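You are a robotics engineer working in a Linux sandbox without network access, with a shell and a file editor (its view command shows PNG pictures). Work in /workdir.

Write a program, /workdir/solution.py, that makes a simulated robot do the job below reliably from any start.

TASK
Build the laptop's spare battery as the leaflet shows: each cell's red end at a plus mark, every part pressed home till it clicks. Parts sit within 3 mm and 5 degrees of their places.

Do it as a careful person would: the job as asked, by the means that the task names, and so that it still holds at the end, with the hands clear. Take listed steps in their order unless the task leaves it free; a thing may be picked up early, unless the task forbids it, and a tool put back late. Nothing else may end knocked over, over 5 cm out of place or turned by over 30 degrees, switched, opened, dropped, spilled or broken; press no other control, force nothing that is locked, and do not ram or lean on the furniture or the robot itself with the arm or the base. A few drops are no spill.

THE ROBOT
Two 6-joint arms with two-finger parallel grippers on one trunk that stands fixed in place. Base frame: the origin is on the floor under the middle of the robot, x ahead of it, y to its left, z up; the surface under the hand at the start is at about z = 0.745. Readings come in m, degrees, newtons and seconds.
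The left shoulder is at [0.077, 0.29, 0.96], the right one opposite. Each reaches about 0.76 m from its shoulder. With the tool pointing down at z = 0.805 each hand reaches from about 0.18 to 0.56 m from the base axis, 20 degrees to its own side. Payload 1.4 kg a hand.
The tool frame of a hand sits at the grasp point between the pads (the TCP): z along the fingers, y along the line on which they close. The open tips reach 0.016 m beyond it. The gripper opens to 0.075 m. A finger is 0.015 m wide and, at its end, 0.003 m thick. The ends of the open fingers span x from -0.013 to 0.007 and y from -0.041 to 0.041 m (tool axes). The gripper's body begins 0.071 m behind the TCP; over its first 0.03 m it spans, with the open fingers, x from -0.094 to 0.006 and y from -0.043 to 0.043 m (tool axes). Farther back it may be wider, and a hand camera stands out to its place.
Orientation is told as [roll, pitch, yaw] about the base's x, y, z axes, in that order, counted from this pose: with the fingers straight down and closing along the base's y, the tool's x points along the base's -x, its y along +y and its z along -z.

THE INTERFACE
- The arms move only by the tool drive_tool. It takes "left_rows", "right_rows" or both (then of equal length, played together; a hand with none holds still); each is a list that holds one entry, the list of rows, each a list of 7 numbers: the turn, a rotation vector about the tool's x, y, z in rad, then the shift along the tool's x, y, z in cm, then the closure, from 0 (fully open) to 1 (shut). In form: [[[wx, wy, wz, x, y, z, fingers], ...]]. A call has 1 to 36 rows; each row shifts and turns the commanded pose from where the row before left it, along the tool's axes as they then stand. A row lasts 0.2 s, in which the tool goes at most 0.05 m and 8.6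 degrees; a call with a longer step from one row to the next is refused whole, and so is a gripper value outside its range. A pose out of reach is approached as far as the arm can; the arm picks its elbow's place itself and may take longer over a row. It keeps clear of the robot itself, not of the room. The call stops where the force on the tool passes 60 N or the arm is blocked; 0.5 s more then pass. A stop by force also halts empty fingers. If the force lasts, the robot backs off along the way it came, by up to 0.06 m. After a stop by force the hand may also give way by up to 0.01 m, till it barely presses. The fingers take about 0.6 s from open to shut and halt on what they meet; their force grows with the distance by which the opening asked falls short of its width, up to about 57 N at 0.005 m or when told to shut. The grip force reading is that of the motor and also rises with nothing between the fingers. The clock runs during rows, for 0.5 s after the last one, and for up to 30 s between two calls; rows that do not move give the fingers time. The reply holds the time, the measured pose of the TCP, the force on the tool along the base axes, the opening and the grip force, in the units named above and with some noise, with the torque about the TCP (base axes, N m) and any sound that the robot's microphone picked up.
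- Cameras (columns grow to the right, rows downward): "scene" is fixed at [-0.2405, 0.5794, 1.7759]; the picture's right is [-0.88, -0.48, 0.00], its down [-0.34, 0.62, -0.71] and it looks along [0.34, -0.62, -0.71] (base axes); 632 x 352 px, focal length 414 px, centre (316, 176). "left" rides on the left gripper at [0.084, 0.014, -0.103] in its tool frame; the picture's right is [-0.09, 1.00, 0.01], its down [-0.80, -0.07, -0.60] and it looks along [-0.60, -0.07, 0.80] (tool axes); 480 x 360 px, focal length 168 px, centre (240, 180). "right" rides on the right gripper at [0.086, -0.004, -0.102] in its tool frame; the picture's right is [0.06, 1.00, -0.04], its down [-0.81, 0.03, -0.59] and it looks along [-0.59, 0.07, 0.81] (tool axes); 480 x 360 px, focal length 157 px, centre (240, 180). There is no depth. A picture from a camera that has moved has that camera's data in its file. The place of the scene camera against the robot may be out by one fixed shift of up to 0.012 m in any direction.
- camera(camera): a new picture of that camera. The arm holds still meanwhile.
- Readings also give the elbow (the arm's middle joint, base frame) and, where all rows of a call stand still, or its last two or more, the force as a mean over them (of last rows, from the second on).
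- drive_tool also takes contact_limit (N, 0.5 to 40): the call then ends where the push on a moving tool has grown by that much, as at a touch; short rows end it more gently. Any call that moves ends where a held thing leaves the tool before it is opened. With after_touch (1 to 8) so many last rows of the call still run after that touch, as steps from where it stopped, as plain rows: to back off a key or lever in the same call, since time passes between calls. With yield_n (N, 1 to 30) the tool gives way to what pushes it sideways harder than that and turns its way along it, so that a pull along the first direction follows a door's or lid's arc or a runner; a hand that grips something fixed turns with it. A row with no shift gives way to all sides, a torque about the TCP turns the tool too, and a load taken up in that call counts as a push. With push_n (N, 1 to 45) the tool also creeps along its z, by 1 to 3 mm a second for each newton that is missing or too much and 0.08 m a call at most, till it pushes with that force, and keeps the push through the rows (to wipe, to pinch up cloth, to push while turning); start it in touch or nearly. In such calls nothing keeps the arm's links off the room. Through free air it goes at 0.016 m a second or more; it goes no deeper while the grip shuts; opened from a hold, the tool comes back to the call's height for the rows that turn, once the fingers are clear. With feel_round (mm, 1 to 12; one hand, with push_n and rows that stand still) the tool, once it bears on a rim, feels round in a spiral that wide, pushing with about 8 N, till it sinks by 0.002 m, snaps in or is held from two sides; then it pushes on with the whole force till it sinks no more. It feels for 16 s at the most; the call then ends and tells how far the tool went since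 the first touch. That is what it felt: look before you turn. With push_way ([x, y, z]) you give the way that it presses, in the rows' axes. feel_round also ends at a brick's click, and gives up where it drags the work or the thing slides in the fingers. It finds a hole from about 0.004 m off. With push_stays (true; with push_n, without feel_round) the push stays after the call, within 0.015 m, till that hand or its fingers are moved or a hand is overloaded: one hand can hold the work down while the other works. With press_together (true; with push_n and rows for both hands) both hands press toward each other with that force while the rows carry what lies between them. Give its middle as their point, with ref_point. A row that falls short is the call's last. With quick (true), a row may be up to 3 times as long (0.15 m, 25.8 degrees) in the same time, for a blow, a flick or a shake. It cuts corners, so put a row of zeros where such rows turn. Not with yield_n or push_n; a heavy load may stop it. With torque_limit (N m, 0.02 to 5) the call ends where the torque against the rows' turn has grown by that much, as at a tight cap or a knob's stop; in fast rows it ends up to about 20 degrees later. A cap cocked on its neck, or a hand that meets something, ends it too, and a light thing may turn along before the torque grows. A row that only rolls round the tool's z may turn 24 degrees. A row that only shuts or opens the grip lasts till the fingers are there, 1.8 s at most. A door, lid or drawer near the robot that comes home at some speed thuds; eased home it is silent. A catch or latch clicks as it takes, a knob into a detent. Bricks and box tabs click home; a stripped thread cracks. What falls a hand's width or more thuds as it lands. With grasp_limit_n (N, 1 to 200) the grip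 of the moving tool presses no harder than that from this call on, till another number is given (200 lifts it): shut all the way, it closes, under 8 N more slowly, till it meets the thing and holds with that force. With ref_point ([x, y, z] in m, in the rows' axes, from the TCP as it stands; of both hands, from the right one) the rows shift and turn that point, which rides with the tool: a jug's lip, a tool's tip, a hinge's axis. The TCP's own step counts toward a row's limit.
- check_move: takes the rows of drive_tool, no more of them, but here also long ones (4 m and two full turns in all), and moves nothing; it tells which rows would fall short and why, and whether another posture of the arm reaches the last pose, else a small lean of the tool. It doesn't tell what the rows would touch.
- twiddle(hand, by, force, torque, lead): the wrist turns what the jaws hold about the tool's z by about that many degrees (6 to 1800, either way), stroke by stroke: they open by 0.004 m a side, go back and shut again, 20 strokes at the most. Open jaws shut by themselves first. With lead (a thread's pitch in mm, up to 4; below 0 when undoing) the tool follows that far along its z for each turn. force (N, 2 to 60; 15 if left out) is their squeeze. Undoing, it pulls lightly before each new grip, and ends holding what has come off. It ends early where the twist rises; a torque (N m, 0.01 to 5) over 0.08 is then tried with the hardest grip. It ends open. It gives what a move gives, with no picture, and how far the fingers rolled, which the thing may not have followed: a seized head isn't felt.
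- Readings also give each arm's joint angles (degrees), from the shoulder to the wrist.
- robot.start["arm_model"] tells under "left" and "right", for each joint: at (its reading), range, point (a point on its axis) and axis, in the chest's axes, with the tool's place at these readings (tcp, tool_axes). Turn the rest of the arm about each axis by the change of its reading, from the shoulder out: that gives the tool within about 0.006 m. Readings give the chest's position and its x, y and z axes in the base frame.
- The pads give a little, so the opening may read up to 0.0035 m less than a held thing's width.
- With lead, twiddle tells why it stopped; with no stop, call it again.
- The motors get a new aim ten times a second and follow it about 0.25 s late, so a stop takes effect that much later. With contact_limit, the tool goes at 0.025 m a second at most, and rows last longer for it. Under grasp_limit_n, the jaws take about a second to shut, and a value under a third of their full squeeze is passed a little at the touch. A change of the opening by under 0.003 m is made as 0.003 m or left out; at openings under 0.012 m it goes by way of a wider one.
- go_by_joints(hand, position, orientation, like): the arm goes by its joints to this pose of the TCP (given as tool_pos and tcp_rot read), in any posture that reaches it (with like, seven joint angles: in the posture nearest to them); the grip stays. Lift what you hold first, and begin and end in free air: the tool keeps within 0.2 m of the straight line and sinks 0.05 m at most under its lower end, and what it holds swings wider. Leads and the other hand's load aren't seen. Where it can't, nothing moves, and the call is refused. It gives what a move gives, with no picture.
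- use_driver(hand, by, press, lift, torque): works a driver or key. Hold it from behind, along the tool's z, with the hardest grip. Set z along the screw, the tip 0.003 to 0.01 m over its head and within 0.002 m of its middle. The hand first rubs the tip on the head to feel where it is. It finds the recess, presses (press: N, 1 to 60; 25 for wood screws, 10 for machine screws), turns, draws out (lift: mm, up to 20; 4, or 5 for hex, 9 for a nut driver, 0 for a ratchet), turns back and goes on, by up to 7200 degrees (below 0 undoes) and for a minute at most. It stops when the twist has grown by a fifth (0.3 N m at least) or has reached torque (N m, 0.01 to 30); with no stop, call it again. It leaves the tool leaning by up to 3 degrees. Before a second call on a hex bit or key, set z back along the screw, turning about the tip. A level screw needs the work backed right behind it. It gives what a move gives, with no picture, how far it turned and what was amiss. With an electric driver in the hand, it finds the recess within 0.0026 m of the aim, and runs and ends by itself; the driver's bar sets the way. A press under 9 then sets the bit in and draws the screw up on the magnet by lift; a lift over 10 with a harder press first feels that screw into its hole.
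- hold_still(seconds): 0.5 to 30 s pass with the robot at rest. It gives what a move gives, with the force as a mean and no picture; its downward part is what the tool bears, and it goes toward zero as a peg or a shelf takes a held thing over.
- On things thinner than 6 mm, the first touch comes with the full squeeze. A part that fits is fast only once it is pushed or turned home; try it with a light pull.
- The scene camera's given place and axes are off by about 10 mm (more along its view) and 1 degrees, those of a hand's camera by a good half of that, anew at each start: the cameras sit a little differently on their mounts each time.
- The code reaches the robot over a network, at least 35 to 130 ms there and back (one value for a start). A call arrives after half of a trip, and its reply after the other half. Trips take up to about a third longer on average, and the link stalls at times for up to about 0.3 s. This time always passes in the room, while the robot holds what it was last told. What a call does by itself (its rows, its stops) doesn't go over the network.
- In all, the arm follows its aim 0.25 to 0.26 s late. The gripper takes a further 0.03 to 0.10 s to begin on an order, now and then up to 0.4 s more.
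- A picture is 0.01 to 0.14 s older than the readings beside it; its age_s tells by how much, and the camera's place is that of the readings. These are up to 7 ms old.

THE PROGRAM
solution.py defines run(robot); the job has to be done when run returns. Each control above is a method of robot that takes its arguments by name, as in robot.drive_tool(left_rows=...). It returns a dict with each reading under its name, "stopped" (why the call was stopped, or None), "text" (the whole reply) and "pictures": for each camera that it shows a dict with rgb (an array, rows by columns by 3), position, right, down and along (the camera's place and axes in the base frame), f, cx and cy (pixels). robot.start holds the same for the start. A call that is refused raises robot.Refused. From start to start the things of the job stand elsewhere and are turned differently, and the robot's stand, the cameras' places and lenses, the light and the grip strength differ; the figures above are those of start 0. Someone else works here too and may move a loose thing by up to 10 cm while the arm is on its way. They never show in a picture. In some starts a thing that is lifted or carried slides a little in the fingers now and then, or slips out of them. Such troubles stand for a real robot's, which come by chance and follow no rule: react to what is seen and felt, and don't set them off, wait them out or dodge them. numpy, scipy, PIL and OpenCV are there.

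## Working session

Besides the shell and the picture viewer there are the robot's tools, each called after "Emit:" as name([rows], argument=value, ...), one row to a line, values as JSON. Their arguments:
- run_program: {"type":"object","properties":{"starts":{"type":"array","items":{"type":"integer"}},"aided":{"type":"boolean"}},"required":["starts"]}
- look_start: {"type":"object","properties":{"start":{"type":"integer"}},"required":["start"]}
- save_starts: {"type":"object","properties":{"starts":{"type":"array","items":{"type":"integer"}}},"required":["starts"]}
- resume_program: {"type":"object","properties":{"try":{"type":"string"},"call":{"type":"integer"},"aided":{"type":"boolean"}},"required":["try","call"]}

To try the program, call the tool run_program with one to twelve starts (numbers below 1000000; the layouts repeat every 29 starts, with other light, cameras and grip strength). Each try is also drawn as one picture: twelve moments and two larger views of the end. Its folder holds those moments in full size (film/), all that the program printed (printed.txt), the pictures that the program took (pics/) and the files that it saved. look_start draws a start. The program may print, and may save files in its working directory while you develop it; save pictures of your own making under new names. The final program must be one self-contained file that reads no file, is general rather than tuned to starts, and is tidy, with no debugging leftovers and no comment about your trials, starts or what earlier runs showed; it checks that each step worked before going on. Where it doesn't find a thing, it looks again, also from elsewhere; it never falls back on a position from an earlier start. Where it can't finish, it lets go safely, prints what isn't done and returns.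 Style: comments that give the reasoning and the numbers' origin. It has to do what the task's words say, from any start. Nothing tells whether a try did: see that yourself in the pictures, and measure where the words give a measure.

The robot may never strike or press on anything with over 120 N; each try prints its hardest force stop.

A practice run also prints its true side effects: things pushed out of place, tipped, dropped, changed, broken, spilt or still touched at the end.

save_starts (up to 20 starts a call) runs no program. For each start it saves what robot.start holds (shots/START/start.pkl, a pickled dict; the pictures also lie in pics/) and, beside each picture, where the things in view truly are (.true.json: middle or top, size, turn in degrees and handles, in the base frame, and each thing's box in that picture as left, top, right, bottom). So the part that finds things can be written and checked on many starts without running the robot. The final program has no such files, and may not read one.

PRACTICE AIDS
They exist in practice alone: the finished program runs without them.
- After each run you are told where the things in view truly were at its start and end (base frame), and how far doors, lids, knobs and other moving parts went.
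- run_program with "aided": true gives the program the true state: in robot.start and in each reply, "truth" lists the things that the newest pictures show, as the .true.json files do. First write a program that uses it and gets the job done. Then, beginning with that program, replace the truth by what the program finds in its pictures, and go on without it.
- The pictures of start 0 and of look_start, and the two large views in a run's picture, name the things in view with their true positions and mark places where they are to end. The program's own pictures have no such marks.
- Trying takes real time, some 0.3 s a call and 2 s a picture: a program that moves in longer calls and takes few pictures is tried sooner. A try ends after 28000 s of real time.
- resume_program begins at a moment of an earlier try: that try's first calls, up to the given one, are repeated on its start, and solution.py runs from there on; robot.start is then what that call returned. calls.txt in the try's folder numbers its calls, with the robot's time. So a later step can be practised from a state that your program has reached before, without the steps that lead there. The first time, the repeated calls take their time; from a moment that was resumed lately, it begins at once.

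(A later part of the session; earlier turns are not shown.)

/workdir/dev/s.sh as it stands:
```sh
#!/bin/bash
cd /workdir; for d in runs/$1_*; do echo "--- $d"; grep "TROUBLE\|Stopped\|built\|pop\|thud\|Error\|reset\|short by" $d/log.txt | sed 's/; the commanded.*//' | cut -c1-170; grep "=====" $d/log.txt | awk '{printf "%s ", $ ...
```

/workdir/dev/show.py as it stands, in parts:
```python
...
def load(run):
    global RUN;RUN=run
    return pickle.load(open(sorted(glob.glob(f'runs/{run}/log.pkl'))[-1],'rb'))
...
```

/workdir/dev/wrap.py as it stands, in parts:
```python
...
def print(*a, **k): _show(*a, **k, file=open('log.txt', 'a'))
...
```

Emit:
run_program(starts=[203,204,205,206,207,208,209,210,211,212,213,214])

```text
start 203: the program ran to its end; ended at 937 s after 642 calls; force stops 0; side effects: none; picture: runs/060_start203/film.png
truly, at the start (base frame, m): battery cell middle [0.326, 0.294, 0.765], turned 86.0 degrees; battery cell middle [0.411, 0.298, 0.765], turned 105.0 degrees; battery cell middle [0.522, 0.273, 0.765], turned -19.0 degrees; battery cell middle [0.319, 0.205, 0.765], turned 86.0 degrees; battery cell middle [0.403, 0.188, 0.765], turned -115.0 degrees; battery cell middle [0.489, 0.172, 0.765], turned 0.0 degrees; guard board middle [0.375, -0.304, 0.764], turned 49.0 degrees; battery connector middle [0.265, -0.253, 0.763], turned 106.0 degrees; battery lid middle [0.447, -0.357, 0.765], turned -84.0 degrees; battery shell middle [0.414, -0.023, 0.769], turned -94.0 degrees; teal battery work board middle [0.375, -0.024, 0.753], turned -94.0 degrees; hinge pack middle [0.529, -0.177, 0.627], turned -139.0 degrees; battery leaflet middle [0.715, -0.085, 0.878], turned -85.0 degrees
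truly, at the end (base frame, m): battery cell middle [0.404, 0.001, 0.771], turned -94.0 degrees; battery cell middle [0.429, -0.001, 0.773], turned -94.0 degrees; battery cell middle [0.398, -0.07, 0.771], turned -95.0 degrees; battery cell middle [0.424, -0.072, 0.772], turned -95.0 degrees; guard board middle [0.407, -0.117, 0.772], turned -96.0 degrees; battery connector middle [0.406, -0.137, 0.77], turned -94.0 degrees; battery lid middle [0.415, -0.02, 0.775], turned -95.0 degrees; water bottle middle [0.0, 0.734, 0.957], turned 36.0 degrees

start 204: the program ran to its end; ended at 994 s after 707 calls; force stops 0; side effects: none; picture: runs/060_start204/film.png
truly, at the start (base frame, m): battery cell middle [0.375, 0.365, 0.758], turned 42.0 degrees; battery cell middle [0.419, 0.338, 0.758], turned 85.0 degrees; battery cell middle [0.535, 0.363, 0.758], turned 91.0 degrees; battery cell middle [0.381, 0.187, 0.758], turned -43.0 degrees; battery cell middle [0.452, 0.171, 0.758], turned -53.0 degrees; battery cell middle [0.498, 0.258, 0.758], turned -5.0 degrees; guard board middle [0.306, -0.281, 0.757], turned 109.0 degrees; battery connector middle [0.414, -0.219, 0.756], turned -144.0 degrees; battery lid middle [0.499, -0.262, 0.758], turned 78.0 degrees; teal battery work board middle [0.446, 0.007, 0.746], turned -94.0 degrees; battery shell middle [0.485, 0.005, 0.758], turned -94.0 degrees
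truly, at the end (base frame, m): battery cell middle [0.496, 0.025, 0.761], turned -93.0 degrees; battery cell middle [0.468, -0.038, 0.761], turned -94.0 degrees; battery cell middle [0.472, 0.026, 0.761], turned -94.0 degrees; battery cell middle [0.492, -0.04, 0.761], turned -94.0 degrees; guard board middle [0.477, -0.081, 0.762], turned -94.0 degrees; battery lid middle [0.483, 0.008, 0.764], turned -94.0 degrees

start 205: the program ran to its end; ended at 1808 s after 1014 calls; force stops 0; side effects: none; picture: runs/060_start205/film.png
truly, at the start (base frame, m): battery cell middle [0.288, 0.258, 0.775], turned -83.0 degrees; battery cell middle [0.387, 0.266, 0.775], turned -81.0 degrees; battery cell middle [0.476, 0.164, 0.775], turned -80.0 degrees; battery cell middle [0.346, 0.109, 0.775], turned 97.0 degrees; battery cell middle [0.376, 0.151, 0.775], turned -85.0 degrees; battery cell middle [0.52, 0.175, 0.775], turned 98.0 degrees; guard board middle [0.266, -0.405, 0.763], turned -155.0 degrees; battery connector middle [0.348, -0.292, 0.773], turned -34.0 degrees; battery lid middle [0.483, -0.359, 0.775], turned 175.0 degrees; teal battery work board middle [0.41, -0.061, 0.762], turned -85.0 degrees; battery shell middle [0.446, -0.057, 0.778], turned -85.0 degrees
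truly, at the end (base frame, m): battery lid middle [0.444, -0.06, 0.785], turned -85.0 degrees; water bottle middle [-0.11, 0.572, 0.966], turned 38.0 degrees

start 206: the program ran to its end; ended at 1035 s after 759 calls; force stops 0; side effects: none; picture: runs/060_start206/film.png
truly, at the start (base frame, m): battery cell middle [0.374, 0.355, 0.764], turned 70.0 degrees; battery cell middle [0.477, 0.35, 0.764], turned -93.0 degrees; battery cell middle [0.572, 0.353, 0.764], turned -75.0 degrees; battery cell middle [0.361, 0.225, 0.764], turned 81.0 degrees; battery cell middle [0.473, 0.265, 0.764], turned -93.0 degrees; battery cell middle [0.575, 0.194, 0.764], turned -71.0 degrees; guard board middle [0.335, -0.288, 0.763], turned -21.0 degrees; battery connector middle [0.358, -0.229, 0.762], turned -67.0 degrees; battery lid middle [0.529, -0.218, 0.764], turned -103.0 degrees; teal battery work board middle [0.477, 0.05, 0.752], turned -93.0 degrees; battery shell middle [0.515, 0.045, 0.766], turned -93.0 degrees
truly, at the end (base frame, m): battery lid middle [0.511, 0.043, 0.772], turned -95.0 degrees

start 207: the program ran to its end; ended at 1148 s after 817 calls; force stops 0; side effects: none; picture: runs/060_start207/film.png
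truly, at the start (base frame, m): battery cell middle [0.293, 0.33, 0.766], turned 91.0 degrees; battery cell middle [0.349, 0.331, 0.766], turned -89.0 degrees; battery cell middle [0.402, 0.4, 0.766], turned -128.0 degrees; battery cell middle [0.294, 0.242, 0.766], turned 91.0 degrees; battery cell middle [0.351, 0.244, 0.766], turned -89.0 degrees; battery cell middle [0.505, 0.236, 0.766], turned -153.0 degrees; guard board middle [0.257, -0.218, 0.764], turned 61.0 degrees; battery connector middle [0.32, -0.226, 0.764], turned -20.0 degrees; battery lid middle [0.413, -0.291, 0.766], turned -99.0 degrees; teal battery work board middle [0.37, 0.024, 0.754], turned -89.0 degrees; battery shell middle [0.407, 0.025, 0.766], turned -89.0 degrees; battery leaflet middle [0.714, 0.13, 0.879], turned -87.0 degrees
truly, at the end (base frame, m): battery cell middle [0.398, -0.018, 0.769], turned -88.0 degrees; battery connector middle [0.411, -0.079, 0.768], turned -89.0 degrees; battery lid middle [0.408, 0.03, 0.772], turned -89.0 degrees

start 208: the program ran to its end; ended at 1145 s after 803 calls; force stops 0; side effects: none; picture: runs/060_start208/film.png
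truly, at the start (base frame, m): battery cell middle [0.251, 0.305, 0.765], turned -155.0 degrees; battery cell middle [0.348, 0.308, 0.765], turned -160.0 degrees; battery cell middle [0.479, 0.267, 0.765], turned -177.0 degrees; battery cell middle [0.278, 0.145, 0.766], turned 87.0 degrees; battery cell middle [0.366, 0.194, 0.765], turned 72.0 degrees; battery cell middle [0.491, 0.208, 0.765], turned 7.0 degrees; guard board middle [0.253, -0.441, 0.764], turned 130.0 degrees; battery connector middle [0.23, -0.33, 0.764], turned 0.0 degrees; battery lid middle [0.421, -0.411, 0.766], turned 96.0 degrees; battery shell middle [0.375, -0.079, 0.765], turned -93.0 degrees; teal battery work board middle [0.337, -0.077, 0.754], turned -93.0 degrees; battery leaflet middle [0.694, -0.056, 0.879], turned -97.0 degrees
truly, at the end (base frame, m): battery cell middle [0.361, -0.126, 0.768], turned -92.0 degrees; battery cell middle [0.368, 0.004, 0.768], turned -92.0 degrees; battery cell middle [0.364, -0.061, 0.768], turned -93.0 degrees; battery cell middle [0.384, -0.127, 0.768], turned -93.0 degrees; battery cell middle [0.391, 0.003, 0.768], turned -93.0 degrees; battery cell middle [0.388, -0.062, 0.768], turned -92.0 degrees; guard board middle [0.37, -0.169, 0.77], turned -92.0 degrees; battery connector middle [0.369, -0.188, 0.768], turned -93.0 degrees; battery lid middle [0.375, -0.08, 0.771], turned -93.0 degrees

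start 209: the program ran to its end; ended at 1093 s after 746 calls; force stops 0; side effects: none; picture: runs/060_start209/film.png
truly, at the start (base frame, m): battery cell middle [0.25, 0.338, 0.771], turned 51.0 degrees; battery cell middle [0.328, 0.275, 0.771], turned 89.0 degrees; battery cell middle [0.415, 0.346, 0.771], turned 171.0 degrees; battery cell middle [0.267, 0.187, 0.771], turned -91.0 degrees; battery cell middle [0.327, 0.201, 0.771], turned 88.0 degrees; battery cell middle [0.424, 0.151, 0.771], turned -92.0 degrees; guard board middle [0.249, -0.358, 0.769], turned 147.0 degrees; battery connector middle [0.217, -0.32, 0.769], turned 111.0 degrees; battery lid middle [0.385, -0.273, 0.771], turned -41.0 degrees; teal battery work board middle [0.338, -0.037, 0.759], turned -91.0 degrees; battery shell middle [0.377, -0.037, 0.77], turned -91.0 degrees; battery leaflet middle [0.678, -0.056, 0.884], turned -95.0 degrees
truly, at the end (base frame, m): battery cell middle [0.366, -0.016, 0.773], turned -91.0 degrees; battery cell middle [0.39, -0.016, 0.774], turned -92.0 degrees; battery cell middle [0.364, -0.081, 0.773], turned -92.0 degrees; battery cell middle [0.388, -0.082, 0.774], turned -92.0 degrees; battery cell middle [0.368, 0.05, 0.773], turned -91.0 degrees; battery cell middle [0.392, 0.049, 0.773], turned -92.0 degrees; guard board middle [0.375, -0.124, 0.775], turned -91.0 degrees; battery connector middle [0.374, -0.142, 0.773], turned -92.0 degrees; battery lid middle [0.378, -0.034, 0.777], turned -92.0 degrees

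start 210: the program ran to its end; ended at 1130 s after 799 calls; force stops 0; side effects: none; picture: runs/060_start210/film.png
truly, at the start (base frame, m): battery cell middle [0.263, 0.19, 0.768], turned -92.0 degrees; battery cell middle [0.323, 0.188, 0.768], turned 88.0 degrees; battery cell middle [0.429, 0.242, 0.768], turned 43.0 degrees; battery cell middle [0.28, 0.067, 0.768], turned -104.0 degrees; battery cell middle [0.32, 0.102, 0.768], turned 88.0 degrees; battery cell middle [0.465, 0.11, 0.768], turned 45.0 degrees; battery lid middle [0.384, -0.425, 0.769], turned -9.0 degrees; battery shell middle [0.369, -0.113, 0.768], turned -92.0 degrees; teal battery work board middle [0.329, -0.112, 0.756], turned -92.0 degrees; battery leaflet middle [0.668, -0.218, 0.881], turned -83.0 degrees; hinge pack middle [0.525, -0.38, 0.63], turned -47.0 degrees; parcel tray middle [0.584, -0.318, 0.624], turned -44.0 degrees
truly, at the end (base frame, m): battery cell middle [0.356, -0.161, 0.771], turned -91.0 degrees; battery connector middle [0.366, -0.224, 0.771], turned -92.0 degrees; battery lid middle [0.369, -0.113, 0.774], turned -92.0 degrees; teal battery work board middle [0.329, -0.112, 0.756], turned -92.0 degrees; water bottle middle [-0.114, 0.564, 0.96], turned 31.0 degrees; hinge pack middle [0.525, -0.38, 0.63], turned -47.0 degrees

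start 211: the program ran to its end; ended at 992 s after 714 calls; force stops 0; side effects: none; picture: runs/060_start211/film.png
truly, at the start (base frame, m): battery cell middle [0.305, 0.292, 0.763], turned 123.0 degrees; battery cell middle [0.42, 0.317, 0.763], turned -91.0 degrees; battery cell middle [0.532, 0.254, 0.763], turned 6.0 degrees; battery cell middle [0.305, 0.172, 0.763], turned 91.0 degrees; battery cell middle [0.386, 0.237, 0.766], turned -17.0 degrees; battery cell middle [0.526, 0.201, 0.763], turned 100.0 degrees; guard board middle [0.319, -0.292, 0.761], turned -141.0 degrees; battery connector middle [0.394, -0.208, 0.761], turned 84.0 degrees; battery lid middle [0.543, -0.316, 0.763], turned -96.0 degrees; teal battery work board middle [0.428, 0.016, 0.751], turned -91.0 degrees; battery shell middle [0.465, 0.015, 0.762], turned -91.0 degrees; battery leaflet middle [0.772, 0.106, 0.876], turned -79.0 degrees
truly, at the end (base frame, m): battery cell middle [0.452, -0.033, 0.765], turned -91.0 degrees; battery connector middle [0.462, -0.094, 0.765], turned -92.0 degrees; battery lid middle [0.465, 0.015, 0.768], turned -91.0 degrees

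start 212: the program ran to its end; ended at 1165 s after 843 calls; force stops 0; side effects: none; picture: runs/060_start212/film.png
truly, at the start (base frame, m): battery cell middle [0.327, 0.248, 0.764], turned 86.0 degrees; battery cell middle [0.384, 0.244, 0.764], turned -94.0 degrees; battery cell middle [0.488, 0.244, 0.764], turned 141.0 degrees; battery cell middle [0.345, 0.17, 0.764], turned -87.0 degrees; battery cell middle [0.378, 0.157, 0.764], turned -94.0 degrees; battery cell middle [0.497, 0.088, 0.764], turned -8.0 degrees; guard board middle [0.446, -0.289, 0.762], turned -22.0 degrees; battery connector middle [0.211, -0.358, 0.762], turned 166.0 degrees; battery lid middle [0.459, -0.409, 0.764], turned -24.0 degrees; battery shell middle [0.416, -0.068, 0.767], turned -94.0 degrees; teal battery work board middle [0.379, -0.064, 0.751], turned -94.0 degrees
truly, at the end (base frame, m): battery cell middle [0.406, -0.028, 0.77], turned -94.0 degrees; battery cell middle [0.436, 0.039, 0.77], turned -94.0 degrees; battery cell middle [0.401, -0.097, 0.77], turned -93.0 degrees; battery cell middle [0.426, -0.099, 0.77], turned -95.0 degrees; battery cell middle [0.411, 0.041, 0.77], turned -94.0 degrees; battery cell middle [0.431, -0.03, 0.77], turned -94.0 degrees; guard board middle [0.411, -0.143, 0.772], turned -94.0 degrees; battery connector middle [0.41, -0.162, 0.771], turned -94.0 degrees; battery lid middle [0.417, -0.048, 0.774], turned -94.0 degrees

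start 213: the program ran to its end; ended at 1039 s after 776 calls; force stops 0; side effects: none; picture: runs/060_start213/film.png
truly, at the start (base frame, m): battery cell middle [0.398, 0.282, 0.77], turned -95.0 degrees; battery cell middle [0.456, 0.276, 0.77], turned 85.0 degrees; battery cell middle [0.58, 0.275, 0.77], turned 115.0 degrees; battery cell middle [0.311, 0.141, 0.77], turned -76.0 degrees; battery cell middle [0.487, 0.263, 0.77], turned -90.0 degrees; battery cell middle [0.606, 0.158, 0.77], turned 175.0 degrees; guard board middle [0.361, -0.375, 0.769], turned 164.0 degrees; battery connector middle [0.288, -0.285, 0.768], turned -112.0 degrees; battery lid middle [0.498, -0.287, 0.77], turned 162.0 degrees; teal battery work board middle [0.444, -0.027, 0.758], turned -95.0 degrees; battery shell middle [0.482, -0.03, 0.77], turned -95.0 degrees
truly, at the end (base frame, m): battery cell middle [0.502, 0.054, 0.773], turned -95.0 degrees; battery cell middle [0.478, 0.056, 0.773], turned -95.0 degrees; battery cell middle [0.466, -0.076, 0.774], turned -95.0 degrees; battery connector middle [0.472, -0.139, 0.773], turned -95.0 degrees; battery lid middle [0.483, -0.029, 0.776], turned -95.0 degrees

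start 214: the program ran to its end; ended at 1099 s after 801 calls; force stops 0; side effects: none; picture: runs/060_start214/film.png
truly, at the start (base frame, m): battery cell middle [0.329, 0.31, 0.76], turned 137.0 degrees; battery cell middle [0.446, 0.288, 0.76], turned 89.0 degrees; battery cell middle [0.512, 0.348, 0.76], turned -3.0 degrees; battery cell middle [0.377, 0.243, 0.76], turned -26.0 degrees; battery cell middle [0.445, 0.2, 0.76], turned -91.0 degrees; battery cell middle [0.51, 0.16, 0.76], turned -168.0 degrees; guard board middle [0.397, -0.317, 0.758], turned 81.0 degrees; battery connector middle [0.441, -0.259, 0.758], turned 46.0 degrees; battery lid middle [0.558, -0.296, 0.76], turned -118.0 degrees; teal battery work board middle [0.456, -0.02, 0.748], turned -91.0 degrees; battery shell middle [0.493, -0.02, 0.76], turned -91.0 degrees; water bottle middle [0.0, 0.7, 0.952], turned -32.0 degrees
truly, at the end (base frame, m): battery cell middle [0.482, 0.066, 0.763], turned -91.0 degrees; battery cell middle [0.507, 0.066, 0.763], turned -91.0 degrees; battery cell middle [0.482, 0.0, 0.763], turned -90.0 degrees; battery cell middle [0.506, -0.001, 0.763], turned -91.0 degrees; battery cell middle [0.481, -0.067, 0.763], turned -91.0 degrees; battery lid middle [0.493, -0.019, 0.766], turned -91.0 degrees; water bottle middle [0.0, 0.7, 0.952], turned -32.0 degrees
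```

```bash
cd /workdir; dev/s.sh 060; cat dev/chk.py; grep "identify\|TROUBLE\|=====\|PLAN" runs/060_start205/log.txt | cut -c1-140 | head -80
```

```text
--- runs/060_start203
The battery is built: every part has clicked home.
69 140 204 267 336 403 468 513 590 
--- runs/060_start204
The battery is built: every part has clicked home.
74 143 210 278 348 416 488 538 657 
--- runs/060_start205
TROUBLE 712 no guard board was found
The battery is built: every part has clicked home.
160 225 288 378 444 511 614 848 961 
--- runs/060_start206
TROUBLE 293 the cell is not where it was
The battery is built: every part has clicked home.
88 155 220 290 357 425 492 581 676 
--- runs/060_start207
  reset False [ 0.2  0.8 -0.5]
TROUBLE 238 stopped in row 5 (left hand): the held thing left the tool
The battery is built: every part has clicked home.
89 157 225 310 375 474 566 639 764 
--- runs/060_start208
TROUBLE 84 the cell is not where it was
The battery is built: every part has clicked home.
80 152 220 300 406 498 600 648 754 
--- runs/060_start209
The battery is built: every part has clicked home.
83 153 219 289 357 424 515 592 677 
--- runs/060_start210
TROUBLE 80 the cell is not where it was
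  reset False [ 0.5 -0.6  0.4]
TROUBLE 239 stopped in row 4 (right hand): the held thing left the tool
The battery is built: every part has clicked home.
76 150 219 309 376 470 569 651 746 
--- runs/060_start211
The battery is built: every part has clicked home.
72 141 228 312 381 442 536 585 662 
--- runs/060_start212
  reset False [0.7 0.1 1.4]
TROUBLE 268 stopped in row 1 (right hand): the held thing left the tool
  reset False [-1.6 -0.4  0.6]
TROUBLE 496 stopped in row 1 (left hand): the held thing left the tool
The battery is built: every part has clicked home.
83 155 228 339 407 479 594 672 769 
--- runs/060_start213
The battery is built: every part has clicked home.
95 164 245 340 416 487 588 639 727 
--- runs/060_start214
TROUBLE 754 the lid is not where it was
The battery is built: every part has clicked home.
76 141 237 332 395 485 609 660 749 
import sys,glob,cv2,json,numpy as np,re
ims=[];ends=[]
for d in sorted(glob.glob(f'runs/{sys.argv[1]}_*'),key=lambda d:int(d.split('start')[1])):
    F=sorted(glob.glob(d+'/pics/*.png'),key=lambda f:int(f.split('/')[-1].split('_')[0]))[-30:-2]
    def cells(f):
        b,g,r=cv2.imread(f)[170:250,215:275].astype(int).transpose(2,0,1);return (np.minimum(r,b)-g>12).sum()>300
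    f=[f for f in F if cells(f)][-1]
    im=cv2.resize(cv2.imread(f)[90:270,165:325],None,fx=2,fy=2,interpolation=cv2.INTER_CUBIC)
    cv2.putText(im,d.split('_')[1],(3,16),0,.6,(255,255,255),2);ims.append(im)
    e=cv2.resize(cv2.imread(sorted(glob.glob(d+'/film/*.png'))[-1]),(480,300),interpolation=cv2.INTER_AREA)
    cv2.putText(e,d.split('_')[1],(3,16),0,.6,(255,255,255),2);ends.append(e)
cv2.imwrite('v/a.png',np.vstack([np.hstack(ims[i:i+6]) for i in range(0,12,6)]))
cv2.imwrite('v/b.png',np.vstack([np.hstack(ends[i:i+4]) for i in range(0,12,4)]))
 identify 62 guard board [8.3 8.3 5.9 4.8] [-1.   0.  -0.2] [ 263.6 -409.4  756.6] False
 identify 65 guard board [14.1 13.8 11.3  9.1] [ 1.   0.  -0.2] [ 262.4 -408.6  768.1] True
 identify 68 guard board [22.2 22.  14.4 13.9] [-1.   0.  -0.2] [ 262.5 -410.4  758.5] True
 identify 71 guard board [28.  27.6 18.5 17.3] [-1.   0.  -0.2] [ 263.8 -409.3  758.8] True
 identify 74 guard board [35.9 35.8 23.4 21.7] [ 1.   0.  -0.2] [ 262.9 -408.3  765.3] True
 identify 79 guard board [8.2 8.2 6.8 6.6] [-1.   0.  -0.2] [ 263.8 -411.1  755.1] False
 identify 82 guard board [14.  13.6 11.5  9.9] [-1.   0.  -0.2] [ 282.4 -415.4  760.1] True
 identify 85 guard board [17.7 17.3 14.8 12.8] [-1.   0.  -0.2] [ 279.7 -415.5  763.2] True
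 identify 88 guard board [8.4 8.4 5.4 5.1] [ 1.   0.  -0.2] [ 263.6 -409.   756.6] False
 identify 91 guard board [14.1 14.  10.9  9.5] [ 1.   0.  -0.2] [ 262.4 -408.7  767.9] True
 identify 94 guard board [22.2 22.1 14.5 13.4] [ 1.   0.  -0.2] [ 263.6 -408.9  765.8] True
 identify 97 guard board [28.2 28.  19.  18.8] [ 1.   0.  -0.2] [ 263.4 -408.9  765.4] True
 identify 100 guard board [36.4 36.3 24.7 22.3] [ 1.   0.  -0.2] [ 263.1 -408.1  765.2] True
 identify 107 guard board [8.3 8.3 5.7 5.7] [-1.   0.  -0.2] [ 264.7 -412.4  752.6] False
 identify 110 guard board [13.5 13.2 10.1  9.3] [-1.   0.  -0.2] [ 263.5 -407.   756.7] True
 identify 113 guard board [22.8 22.5 13.9 13.1] [-1.   0.  -0.2] [ 261.9 -409.7  759.1] True
 identify 118 guard board [28.4 28.  18.  16.5] [-1.   0.  -0.2] [ 263.6 -409.5  759.1] True
 identify 121 guard board [36.3 35.9 22.4 21.4] [-1.   0.  -0.2] [ 262.9 -409.8  760.3] True
 identify 128 guard board [8.4 8.4 5.7 5.7] [-1.   0.  -0.2] [ 265.4 -413.   752.3] False
 identify 131 guard board [14.1 14.1  9.7  9.3] [-1.   0.  -0.2] [ 262.1 -409.4  767.8] True
 identify 134 guard board [22.8 22.7 13.7 13.3] [-1.   0.  -0.2] [ 263.9 -409.3  764.8] True
 identify 137 guard board [29.  28.9 17.1 16.8] [-1.   0.  -0.2] [ 262.6 -408.5  764.2] True
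 identify 140 guard board [37.2 37.1 23.  20.8] [-1.   0.  -0.2] [ 262.5 -408.8  764.9] True
 identify 156 connector [14.9 14.5  9.9  8.3] [1. 0. 0.] [ 347.5 -293.7  771.1] False
 identify 158 connector [31.4 26.3 22.8 17. ] [1. 0. 0.] [ 347.7 -294.3  770.8] True
 identify 160 connector [47.3 40.4 32.5 25.4] [1. 0. 0.] [ 348.6 -294.9  772.4] True
===== cell call 160 t 0
PLAN cell 1.03 4.1 left [0. 1. 0.] -9.96 0 False
===== cell call 225 t 0
PLAN cell 1.89 7.55 right [0. 1. 0.] -9.98 0 False
===== cell call 288 t 0
PLAN cell 0.57 11.92 left [0. 1. 0.] -0.02 0 True
PLAN cell 0.69 3.53 right [ 0. -1.  0.] 0.0 0 False
===== cell call 378 t 0
PLAN cell 0.73 3.72 left [0. 1. 0.] 0.02 0 False
===== cell call 444 t 0
PLAN cell 1.22 8.22 left [0. 1. 0.] -9.95 0 False
===== cell call 511 t 0
PLAN cell 0.77 13.41 left [ 0. -1.  0.] -0.02 0 True
PLAN cell 0.99 4.56 right [ 0. -1.  0.] 0.0 0 False
===== guard board call 614 t 0
 identify 619 guard board [8.2 8.2 5.7 5.2] [ 1.   0.  -0.2] [ 263.3 -409.4  757.6] False
 identify 622 guard board [13.6 13.6 11.3 10.9] [ 1.   0.  -0.2] [ 264.2 -408.6  756.5] True
 identify 625 guard board [22.9 22.8 13.4 13.1] [ 1.   0.  -0.2] [ 262.1 -410.4  759.1] True
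 identify 628 guard board [28.4 28.4 20.  17. ] [-1.   0.  -0.2] [ 263.2 -409.5  759.1] True
 identify 631 guard board [36.3 36.1 24.1 22.9] [-1.   0.  -0.2] [ 263.1 -409.6  759.8] True
 identify 636 guard board [7.8 7.8 6.7 6.7] [ 1.   0.  -0.2] [ 263.8 -411.1  755. ] False
 identify 639 guard board [13.8 13.7 13.6 11.2] [-1.   0.  -0.2] [ 262.8 -408.   759.5] True
 identify 642 guard board [23.1 22.9 15.  13.7] [-1.   0.  -0.2] [ 262.  -410.6  759.7] True
 identify 645 guard board [27.2 27.  19.7 18.3] [-1.   0.  -0.2] [ 263.  -409.5  759.6] True
 identify 648 guard board [35.1 34.7 23.2 22. ] [-1.   0.  -0.2] [ 263.1 -410.5  760.5] True
 identify 651 guard board [8.1 8.1 5.8 5.1] [ 1.   0.  -0.2] [ 263.2 -409.3  756.4] False
 identify 654 guard board [13.7 13.7  9.8  9.4] [ 1.   0.  -0.2] [ 264.9 -408.5  755. ] True
 identify 657 guard board [23.2 23.1 14.  13.2] [ 1.   0.  -0.2] [ 262.1 -409.8  758.7] True
 identify 660 guard board [28.8 27.8 17.7 17.5] [-1.   0.  -0.2] [ 263.5 -409.2  759.3] True
 identify 663 guard board [37.  35.9 23.6 21.2] [-1.   0.  -0.2] [ 263.5 -410.1  760.3] True
 identify 670 guard board [8.3 8.2 6.6 6.4] [-1.   0.  -0.2] [ 265.1 -413.1  752.2] False
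 identify 673 guard board [13.7 13.5 12.3  9.9] [ 1.   0.  -0.2] [ 264.  -407.5  756.2] True
 identify 676 guard board [22.9 22.8 15.4 13.8] [ 1.   0.  -0.2] [ 262.2 -409.7  758.8] True
 identify 679 guard board [27.7 27.5 22.6 16.9] [-1.   0.  -0.2] [ 264.1 -409.4  758.5] True
 identify 682 guard board [36.6 36.3 25.7 22.7] [-1.   0.  -0.2] [ 262.9 -410.1  759.8] True
 identify 689 guard board [8.4 8.4 6.8 5.7] [-1.   0.  -0.2] [ 265.2 -413.2  752. ] False
 identify 692 guard board [13.6 13.6 13.3  9.9] [-1.   0.  -0.2] [ 264.  -407.6  756.5] True
 identify 695 guard board [23.  22.9 16.8 13.9] [-1.   0.  -0.2] [ 262.  -410.   759.2] True
 identify 698 guard board [27.9 27.7 27.1 17.8] [-1.   0.  -0.2] [ 263.6 -409.6  759.2] True
 identify 701 guard board [35.6 35.4 30.5 23.3] [-1.   0.  -0.2] [ 262.8 -409.9  760.3] True
TROUBLE 712 no guard board was found
 identify 718 guard board [8.2 8.1 5.6 5.5] [ 1.   0.  -0.2] [ 263.3 -409.5  757. ] False
 identify 721 guard board [13.8 13.7 10.8 10. ] [ 1.   0.  -0.2] [ 264.6 -408.5  755.7] True
 identify 724 guard board [23.  23.  12.6 11.8] [ 1.   0.  -0.2] [ 262.1 -409.7  758.5] True
 identify 727 guard board [29.  28.8 18.2 15.9] [ 1.   0.  -0.2] [ 263.5 -409.4  758.6] True
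 identify 730 guard board [37.9 37.7 24.4 18.5] [ 1.   0.  -0.2] [ 263.  -410.   759.6] True
PLAN guard board 3.81 38.97 right [0. 1. 0.] 10.37 0 True
PLAN guard board 6.08 24.61 right [ 0. -1.  0.] 34.61 0 True
 identify 794 guard board [13.1  8.6  8.6  7.6] [0. 0. 1.] [341.6 -73.8 771.3] False
 identify 797 guard board [27.1 15.9 15.9 15.2] [-0.1  0.   1. ] [341.5 -73.5 772.1] True
PLAN guard board 0.77 7.88 right [ 0. -1.  0.] -3.19 0 False
===== connector call 848 t 0
PLAN connector 7.43 19.5 right [0. 1. 0.] -33.22 0 True
 identify 886 connector [11.1  9.   9.   8.3] [0. 0. 1.] [ 349.2 -150.8  778.1] False
```

```bash
cd /workdir && python3 -m dev.show 060_start205 718,721,724,727,730 6 160,148,224,212 && cp v/a.png v/b.png && RAW=1 python3 -m dev.show 060_start205 718,721,724,727,730 6 160,148,224,212 && cp v/a.png v/c.png;  RAW=1 python3 -m dev.show 060_start205 718,721,724,727,730 .8 0,0,480,360 && python3 -c "
import cv2,numpy as np
cv2.imwrite('v/a.png',np.vstack([cv2.imread('v/b.png'),cv2.imread('v/c.png'),cv2.imread('v/a.png')]))"
```

```text
(no output)
```

View /workdir/v/a.png

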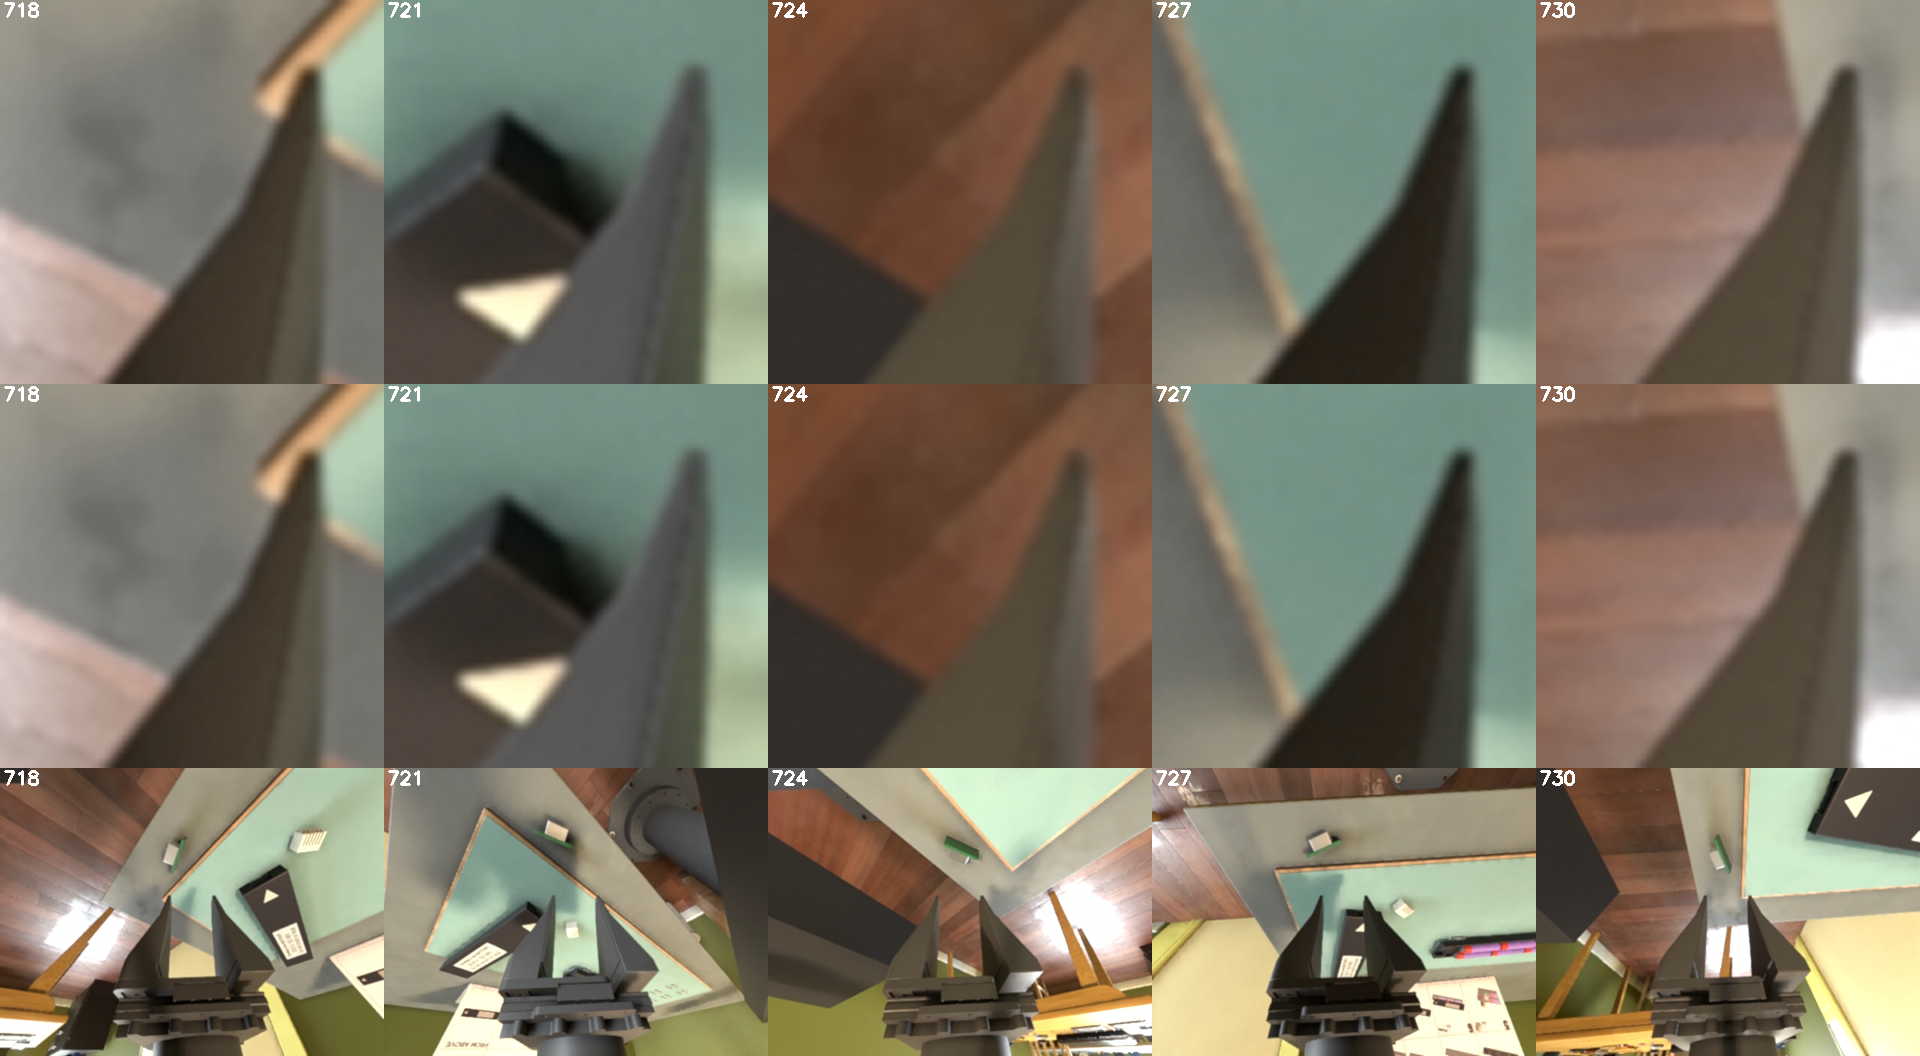

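```bash
cd /workdir && python3 -m dev.show 060_start205 718,721,724,727,730 4.5 185,50,270,135 && cp v/a.png v/b.png && RAW=1 python3 -m dev.show 060_start205 718,721,724,727,730 4.5 185,50,270,135 && python3 -c "
import cv2,numpy as np
cv2.imwrite('v/a.png',np.vstack([cv2.imread('v/b.png'),cv2.imread('v/a.png')]))"; sed -n '/identify 730/,/===== conn/p' runs/060_start205/log.txt | cut -c1-150; python3 - <<'E'
import pickle,numpy as np
for s in pickle.load(open('dev/seqs.pkl','rb')):
    if s[0]['kind']=='guard board' and s[-1]['true'] is not None and s[-1]['true']<.022 and s[-1]['up'][2]<.8: print(s[0]['run'],s[0]['n'],[round(o['sc'],2) for o in s],[round(float(o['mer'][0]),2) for o in s],s[-1]['mer'].round(2),s[-1]['up'])
E
```

```text
 identify 730 guard board [37.9 37.7 24.4 18.5] [ 1.   0.  -0.2] [ 263.  -410.   759.6] True
PLAN guard board 3.81 38.97 right [0. 1. 0.] 10.37 0 True
 watch 734 guard board 0.54 -0.0 [ 0.6  0.3 -0.1  0.8  1.2 -0.4]
 watch 734 guard board 0.72 -0.08 [ 0.5  4.  -0.6  5.   0.7  0.7]
 watch 737 guard board 0.64 -0.11 [-0.3  0.3  0.5 -0.8  0.3  0.1]
  z 2.62
 grip 38.9 39.72 [-0.2  0.3  0.1  0.2  1.   1.6]
 held 745 0.73 0.72 0.72 0 [-0.1  0.5  0.   0.  -0.5  0.3]
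PLAN guard board 6.08 24.61 right [ 0. -1.  0.] 34.61 0 True
 watch 767 guard board 0.66 0.0 [-0.5  0.   0.1  0.2  0.  -2.1]
 watch 770 guard board 0.8 0.0 [ 0.1 -0.1  0.   1.  -0.1 -0.6]
  z 9.27
 grip 19.0 19.46 [ 0.1  0.1 -0.3 -0.8  0.  -0.6]
 held 777 0.5 0.51 0.63 0 [ 0.   0.5  0.   0.1  0.1 -0.1]
 identify 794 guard board [13.1  8.6  8.6  7.6] [0. 0. 1.] [341.6 -73.8 771.3] False
 identify 797 guard board [27.1 15.9 15.9 15.2] [-0.1  0.   1. ] [341.5 -73.5 772.1] True
PLAN guard board 0.77 7.88 right [ 0. -1.  0.] -3.19 0 False
 watch 800 guard board 0.88 0.6 [ 0.1 -1.  -1.4 -0.2  0.9 -0.2]
 watch 803 guard board 0.87 0.7 [ 0.  -0.2  0.2  0.7 -0.5 -1.1]
  z 10.04
 grip 19.0 19.46 [0.  0.1 0.1 1.5 0.  0.9]
 held 812 0.76 0.74 0.86 0 [ 0.  -1.7  0.   0.1 -0.1 -0.3]
 held 815 0.62 0.6 0.73 0 [ 0.1 -1.3  0.2  0.1 -0.1  0. ]
 watch 815 shell 0.72 0.48 [ 0.1  0.1 -0.1  1.9  1.5 -0.1]
 held 818 0.49 0.51 0.6 0 [ 0.1 -1.1  0.1  0.1  0.1  0.1]
 watch 818 shell 0.57 0.54 [ 0.1 -0.1  0.  -0.1  0.1 -0.2]
  over [-1. -1.  0.] [  5.  -12.1   0.1   1.2   2.1  10.9] 
  dip 5.43 [1.5 3.8 6.5] [0.5 0.9 1.5] 
  drawn [-1.9 -3.8  5.2] [-0.3 -0.6  0.2] 
  low [-3.2 -4.2  1.1] [ 1.4 -2.   4.8] 
  level [ 0.  -0.3  0.  -2.2 -4.6  0.2] [0.8 0.  4. ] 
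  push 12 [-0.3 -0.7  9.7] 
  push 22 [ 0.1 -0.8 18.7] 
  push 32 [ 0.   0.  28.2] 
   [841] ['heard: snap']
  push 42 [-2.5 -1.3 36.9] 
 watch 848 shell 0.75 0.88 [ 1.3  0.6 -0.4 -0.6 -2.1  0.2]
===== connector call 848 t 0
056_start147 635 [0.38, 0.2, 0.4] [0.86, 1.49, 2.48] [2.48 2.47 1.26 1.2 ] [-1.   0.  -0.3]
041_start31 61 [0.37, 0.37, 0.5] [0.91, 1.57, 2.53] [2.53 2.52 1.49 1.49] [ 1.   0.  -0.2]
046_start60 62 [0.5, 0.54, 0.38, 0.52, 0.44] [0.78, 1.63, 2.52, 3.5, 4.5] [4.5  4.49 2.48 2.44] [ 0.  0. -1.]
046_start60 632 [0.12, 0.2, 0.0, 0.18, 0.0] [0.9, 1.78, 2.5, 3.46, 4.19] [4.19 4.17 2.53 2.51] [ 1.   0.  -0.3]
046_start60 657 [0.18, 0.26, 0.11, 0.22, 0.11] [0.89, 1.78, 2.24, 3.16, 4.02] [4.02 4.02 2.67 2.4 ] [-1.   0.  -0.3]
046_start60 682 [0.2, 0.15, 0.17, 0.29, 0.0] [0.94, 1.84, 2.37, 3.35, 4.18] [4.18 4.14 2.55 2.46] [ 1.   0.  -0.3]
046_start60 705 [0.13, 0.27, 0.0, 0.27, 0.0] [0.92, 1.83, 2.55, 3.48, 4.27] [4.27 4.26 2.41 2.41] [-1.   0.  -0.3]
046_start60 741 [0.23, 0.19, 0.14, 0.18, 0.0] [0.86, 1.71, 2.24, 3.17, 3.88] [3.88 3.88 2.79 2.58] [-1.   0.  -0.3]
046_start60 764 [0.14, 0.0, 0.27, 0.17, 0.22] [0.87, 1.4, 2.32, 2.8, 3.74] [3.74 3.74 2.   2.  ] [-1.   0.  -0.3]
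046_start60 777 [0.0, 0.0, 0.17, 0.0, 0.21] [0.65, 1.35, 2.34, 2.89, 3.77] [3.77 3.39 1.57 1.56] [ 1.   0.  -0.3]
046_start60 793 [0.17, 0.2, 0.12, 0.23, 0.0] [0.83, 1.72, 2.22, 3.13, 4.0] [4.   3.99 2.52 2.14] [-1.   0.  -0.3]
046_start60 819 [0.12, 0.0, 0.21, 0.0, 0.17] [0.63, 1.34, 2.28, 2.84, 3.76] [3.76 2.05 2.03 1.67] [ 1.   0.  -0.2]
046_start60 845 [0.2, 0.25, 0.0, 0.21, 0.13] [0.88, 1.79, 2.26, 3.17, 4.06] [4.06 4.05 2.6  2.3 ] [ 1.   0.  -0.3]
046_start60 870 [0.0, 0.16, 0.13, 0.19, 0.0] [0.83, 1.73, 2.35, 3.31, 3.82] [3.82 3.45 2.35 2.13] [-1.   0.  -0.3]
046_start60 898 [0.0, 0.2, 0.13, 0.24, 0.0] [0.83, 1.71, 2.24, 3.17, 3.83] [3.83 3.6  2.67 2.62] [-1.   0.  -0.3]
046_start60 931 [0.19, 0.2, 0.16, 0.16, 0.0] [0.85, 1.72, 2.22, 3.17, 3.89] [3.89 3.89 2.56 2.46] [-1.   0.  -0.3]
046_start60 962 [0.14, 0.0, 0.24, 0.2, 0.24] [0.87, 1.32, 2.28, 2.77, 3.74] [3.74 3.74 2.   2.  ] [ 1.   0.  -0.3]
046_start60 975 [0.11, 0.0] [0.65, 1.16] [1.16 0.62 0.59 0.58] [ 1.   0.  -0.2]
046_start60 982 [0.12, 0.0, 0.18, 0.11, 0.24] [0.64, 1.4, 2.32, 2.94, 3.82] [3.82 1.86 1.81 1.64] [-1.   0.  -0.2]
046_start60 1002 [0.12, 0.16, 0.16, 0.25, 0.0] [0.85, 1.76, 2.39, 3.36, 3.86] [3.86 3.81 2.32 2.14] [-1.   0.  -0.3]
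046_start60 1024 [0.19, 0.23, 0.11, 0.26, 0.11] [0.87, 1.79, 2.27, 3.19, 4.07] [4.07 4.07 2.8  2.73] [ 1.   0.  -0.3]
046_start60 1051 [0.17, 0.17, 0.15, 0.19, 0.0] [0.77, 1.67, 2.29, 3.26, 3.84] [3.84 3.32 2.45 2.1 ] [-1.   0.  -0.3]
046_start60 1074 [0.15, 0.3, 0.1, 0.2, 0.12] [0.88, 1.8, 2.27, 3.19, 4.07] [4.07 4.07 2.84 2.49] [-1.   0.  -0.3]
046_start60 1100 [0.18, 0.19, 0.12, 0.23, 0.0] [0.86, 1.8, 2.4, 3.32, 4.22] [4.22 4.2  2.52 2.42] [-1.   0.  -0.3]
046_start60 1122 [0.13, 0.19, 0.12, 0.3, 0.0] [0.86, 1.7, 2.47, 3.4, 3.96] [3.96 3.92 2.33 2.29] [-1.   0.  -0.3]
046_start60 1155 [0.15, 0.0, 0.33, 0.17, 0.23] [0.84, 1.36, 2.32, 2.82, 3.75] [3.75 3.75 2.   1.66] [ 1.   0.  -0.3]
046_start60 1168 [0.0] [0.38] [0.38 0.36 0.35 0.34] [ 1.   0.  -0.2]
046_start60 1182 [0.22, 0.21, 0.13, 0.21, 0.14] [0.86, 1.78, 2.35, 3.27, 4.12] [4.12 4.06 2.6  2.59] [ 1.   0.  -0.3]
046_start60 1206 [0.0, 0.17, 0.12, 0.18, 0.0] [0.79, 1.71, 2.5, 3.44, 3.87] [3.87 3.5  2.45 2.23] [-1.   0.  -0.3]
046_start60 1233 [0.18, 0.24, 0.16, 0.34, 0.0] [0.81, 1.71, 2.42, 3.33, 4.0] [4.   3.27 2.49 1.98] [-1.   0.  -0.3]
046_start60 1257 [0.17, 0.15, 0.15, 0.21, 0.1] [0.79, 1.68, 2.22, 3.16, 3.81] [3.81 3.73 2.34 1.94] [ 1.   0.  -0.3]
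046_start60 1287 [0.0, 0.0, 0.27, 0.18, 0.21] [0.75, 1.34, 2.26, 2.76, 3.71] [3.71 3.69 1.61 1.61] [ 1.   0.  -0.2]
046_start60 1300 [0.11, 0.1, 0.21, 0.0, 0.21] [0.63, 1.32, 2.24, 2.77, 3.68] [3.68 2.08 1.9  1.81] [-1.   0.  -0.2]
046_start60 1314 [0.16] [0.55] [0.55 0.55 0.32 0.3 ] [-1.   0.  -0.2]
047_start60 62 [0.49, 0.52, 0.45] [0.77, 1.65, 2.65] [2.65 2.62 1.62 1.48] [ 0.  0. -1.]
047_start60 617 [0.12, 0.27, 0.15, 0.19] [0.94, 1.84, 2.3, 3.19] [3.19 3.19 2.24 2.16] [ 1.   0.  -0.3]
047_start89 67 [0.33, 0.32, 0.47] [0.9, 1.46, 2.45] [2.45 2.45 1.72 1.57] [ 1.   0.  -0.2]
```

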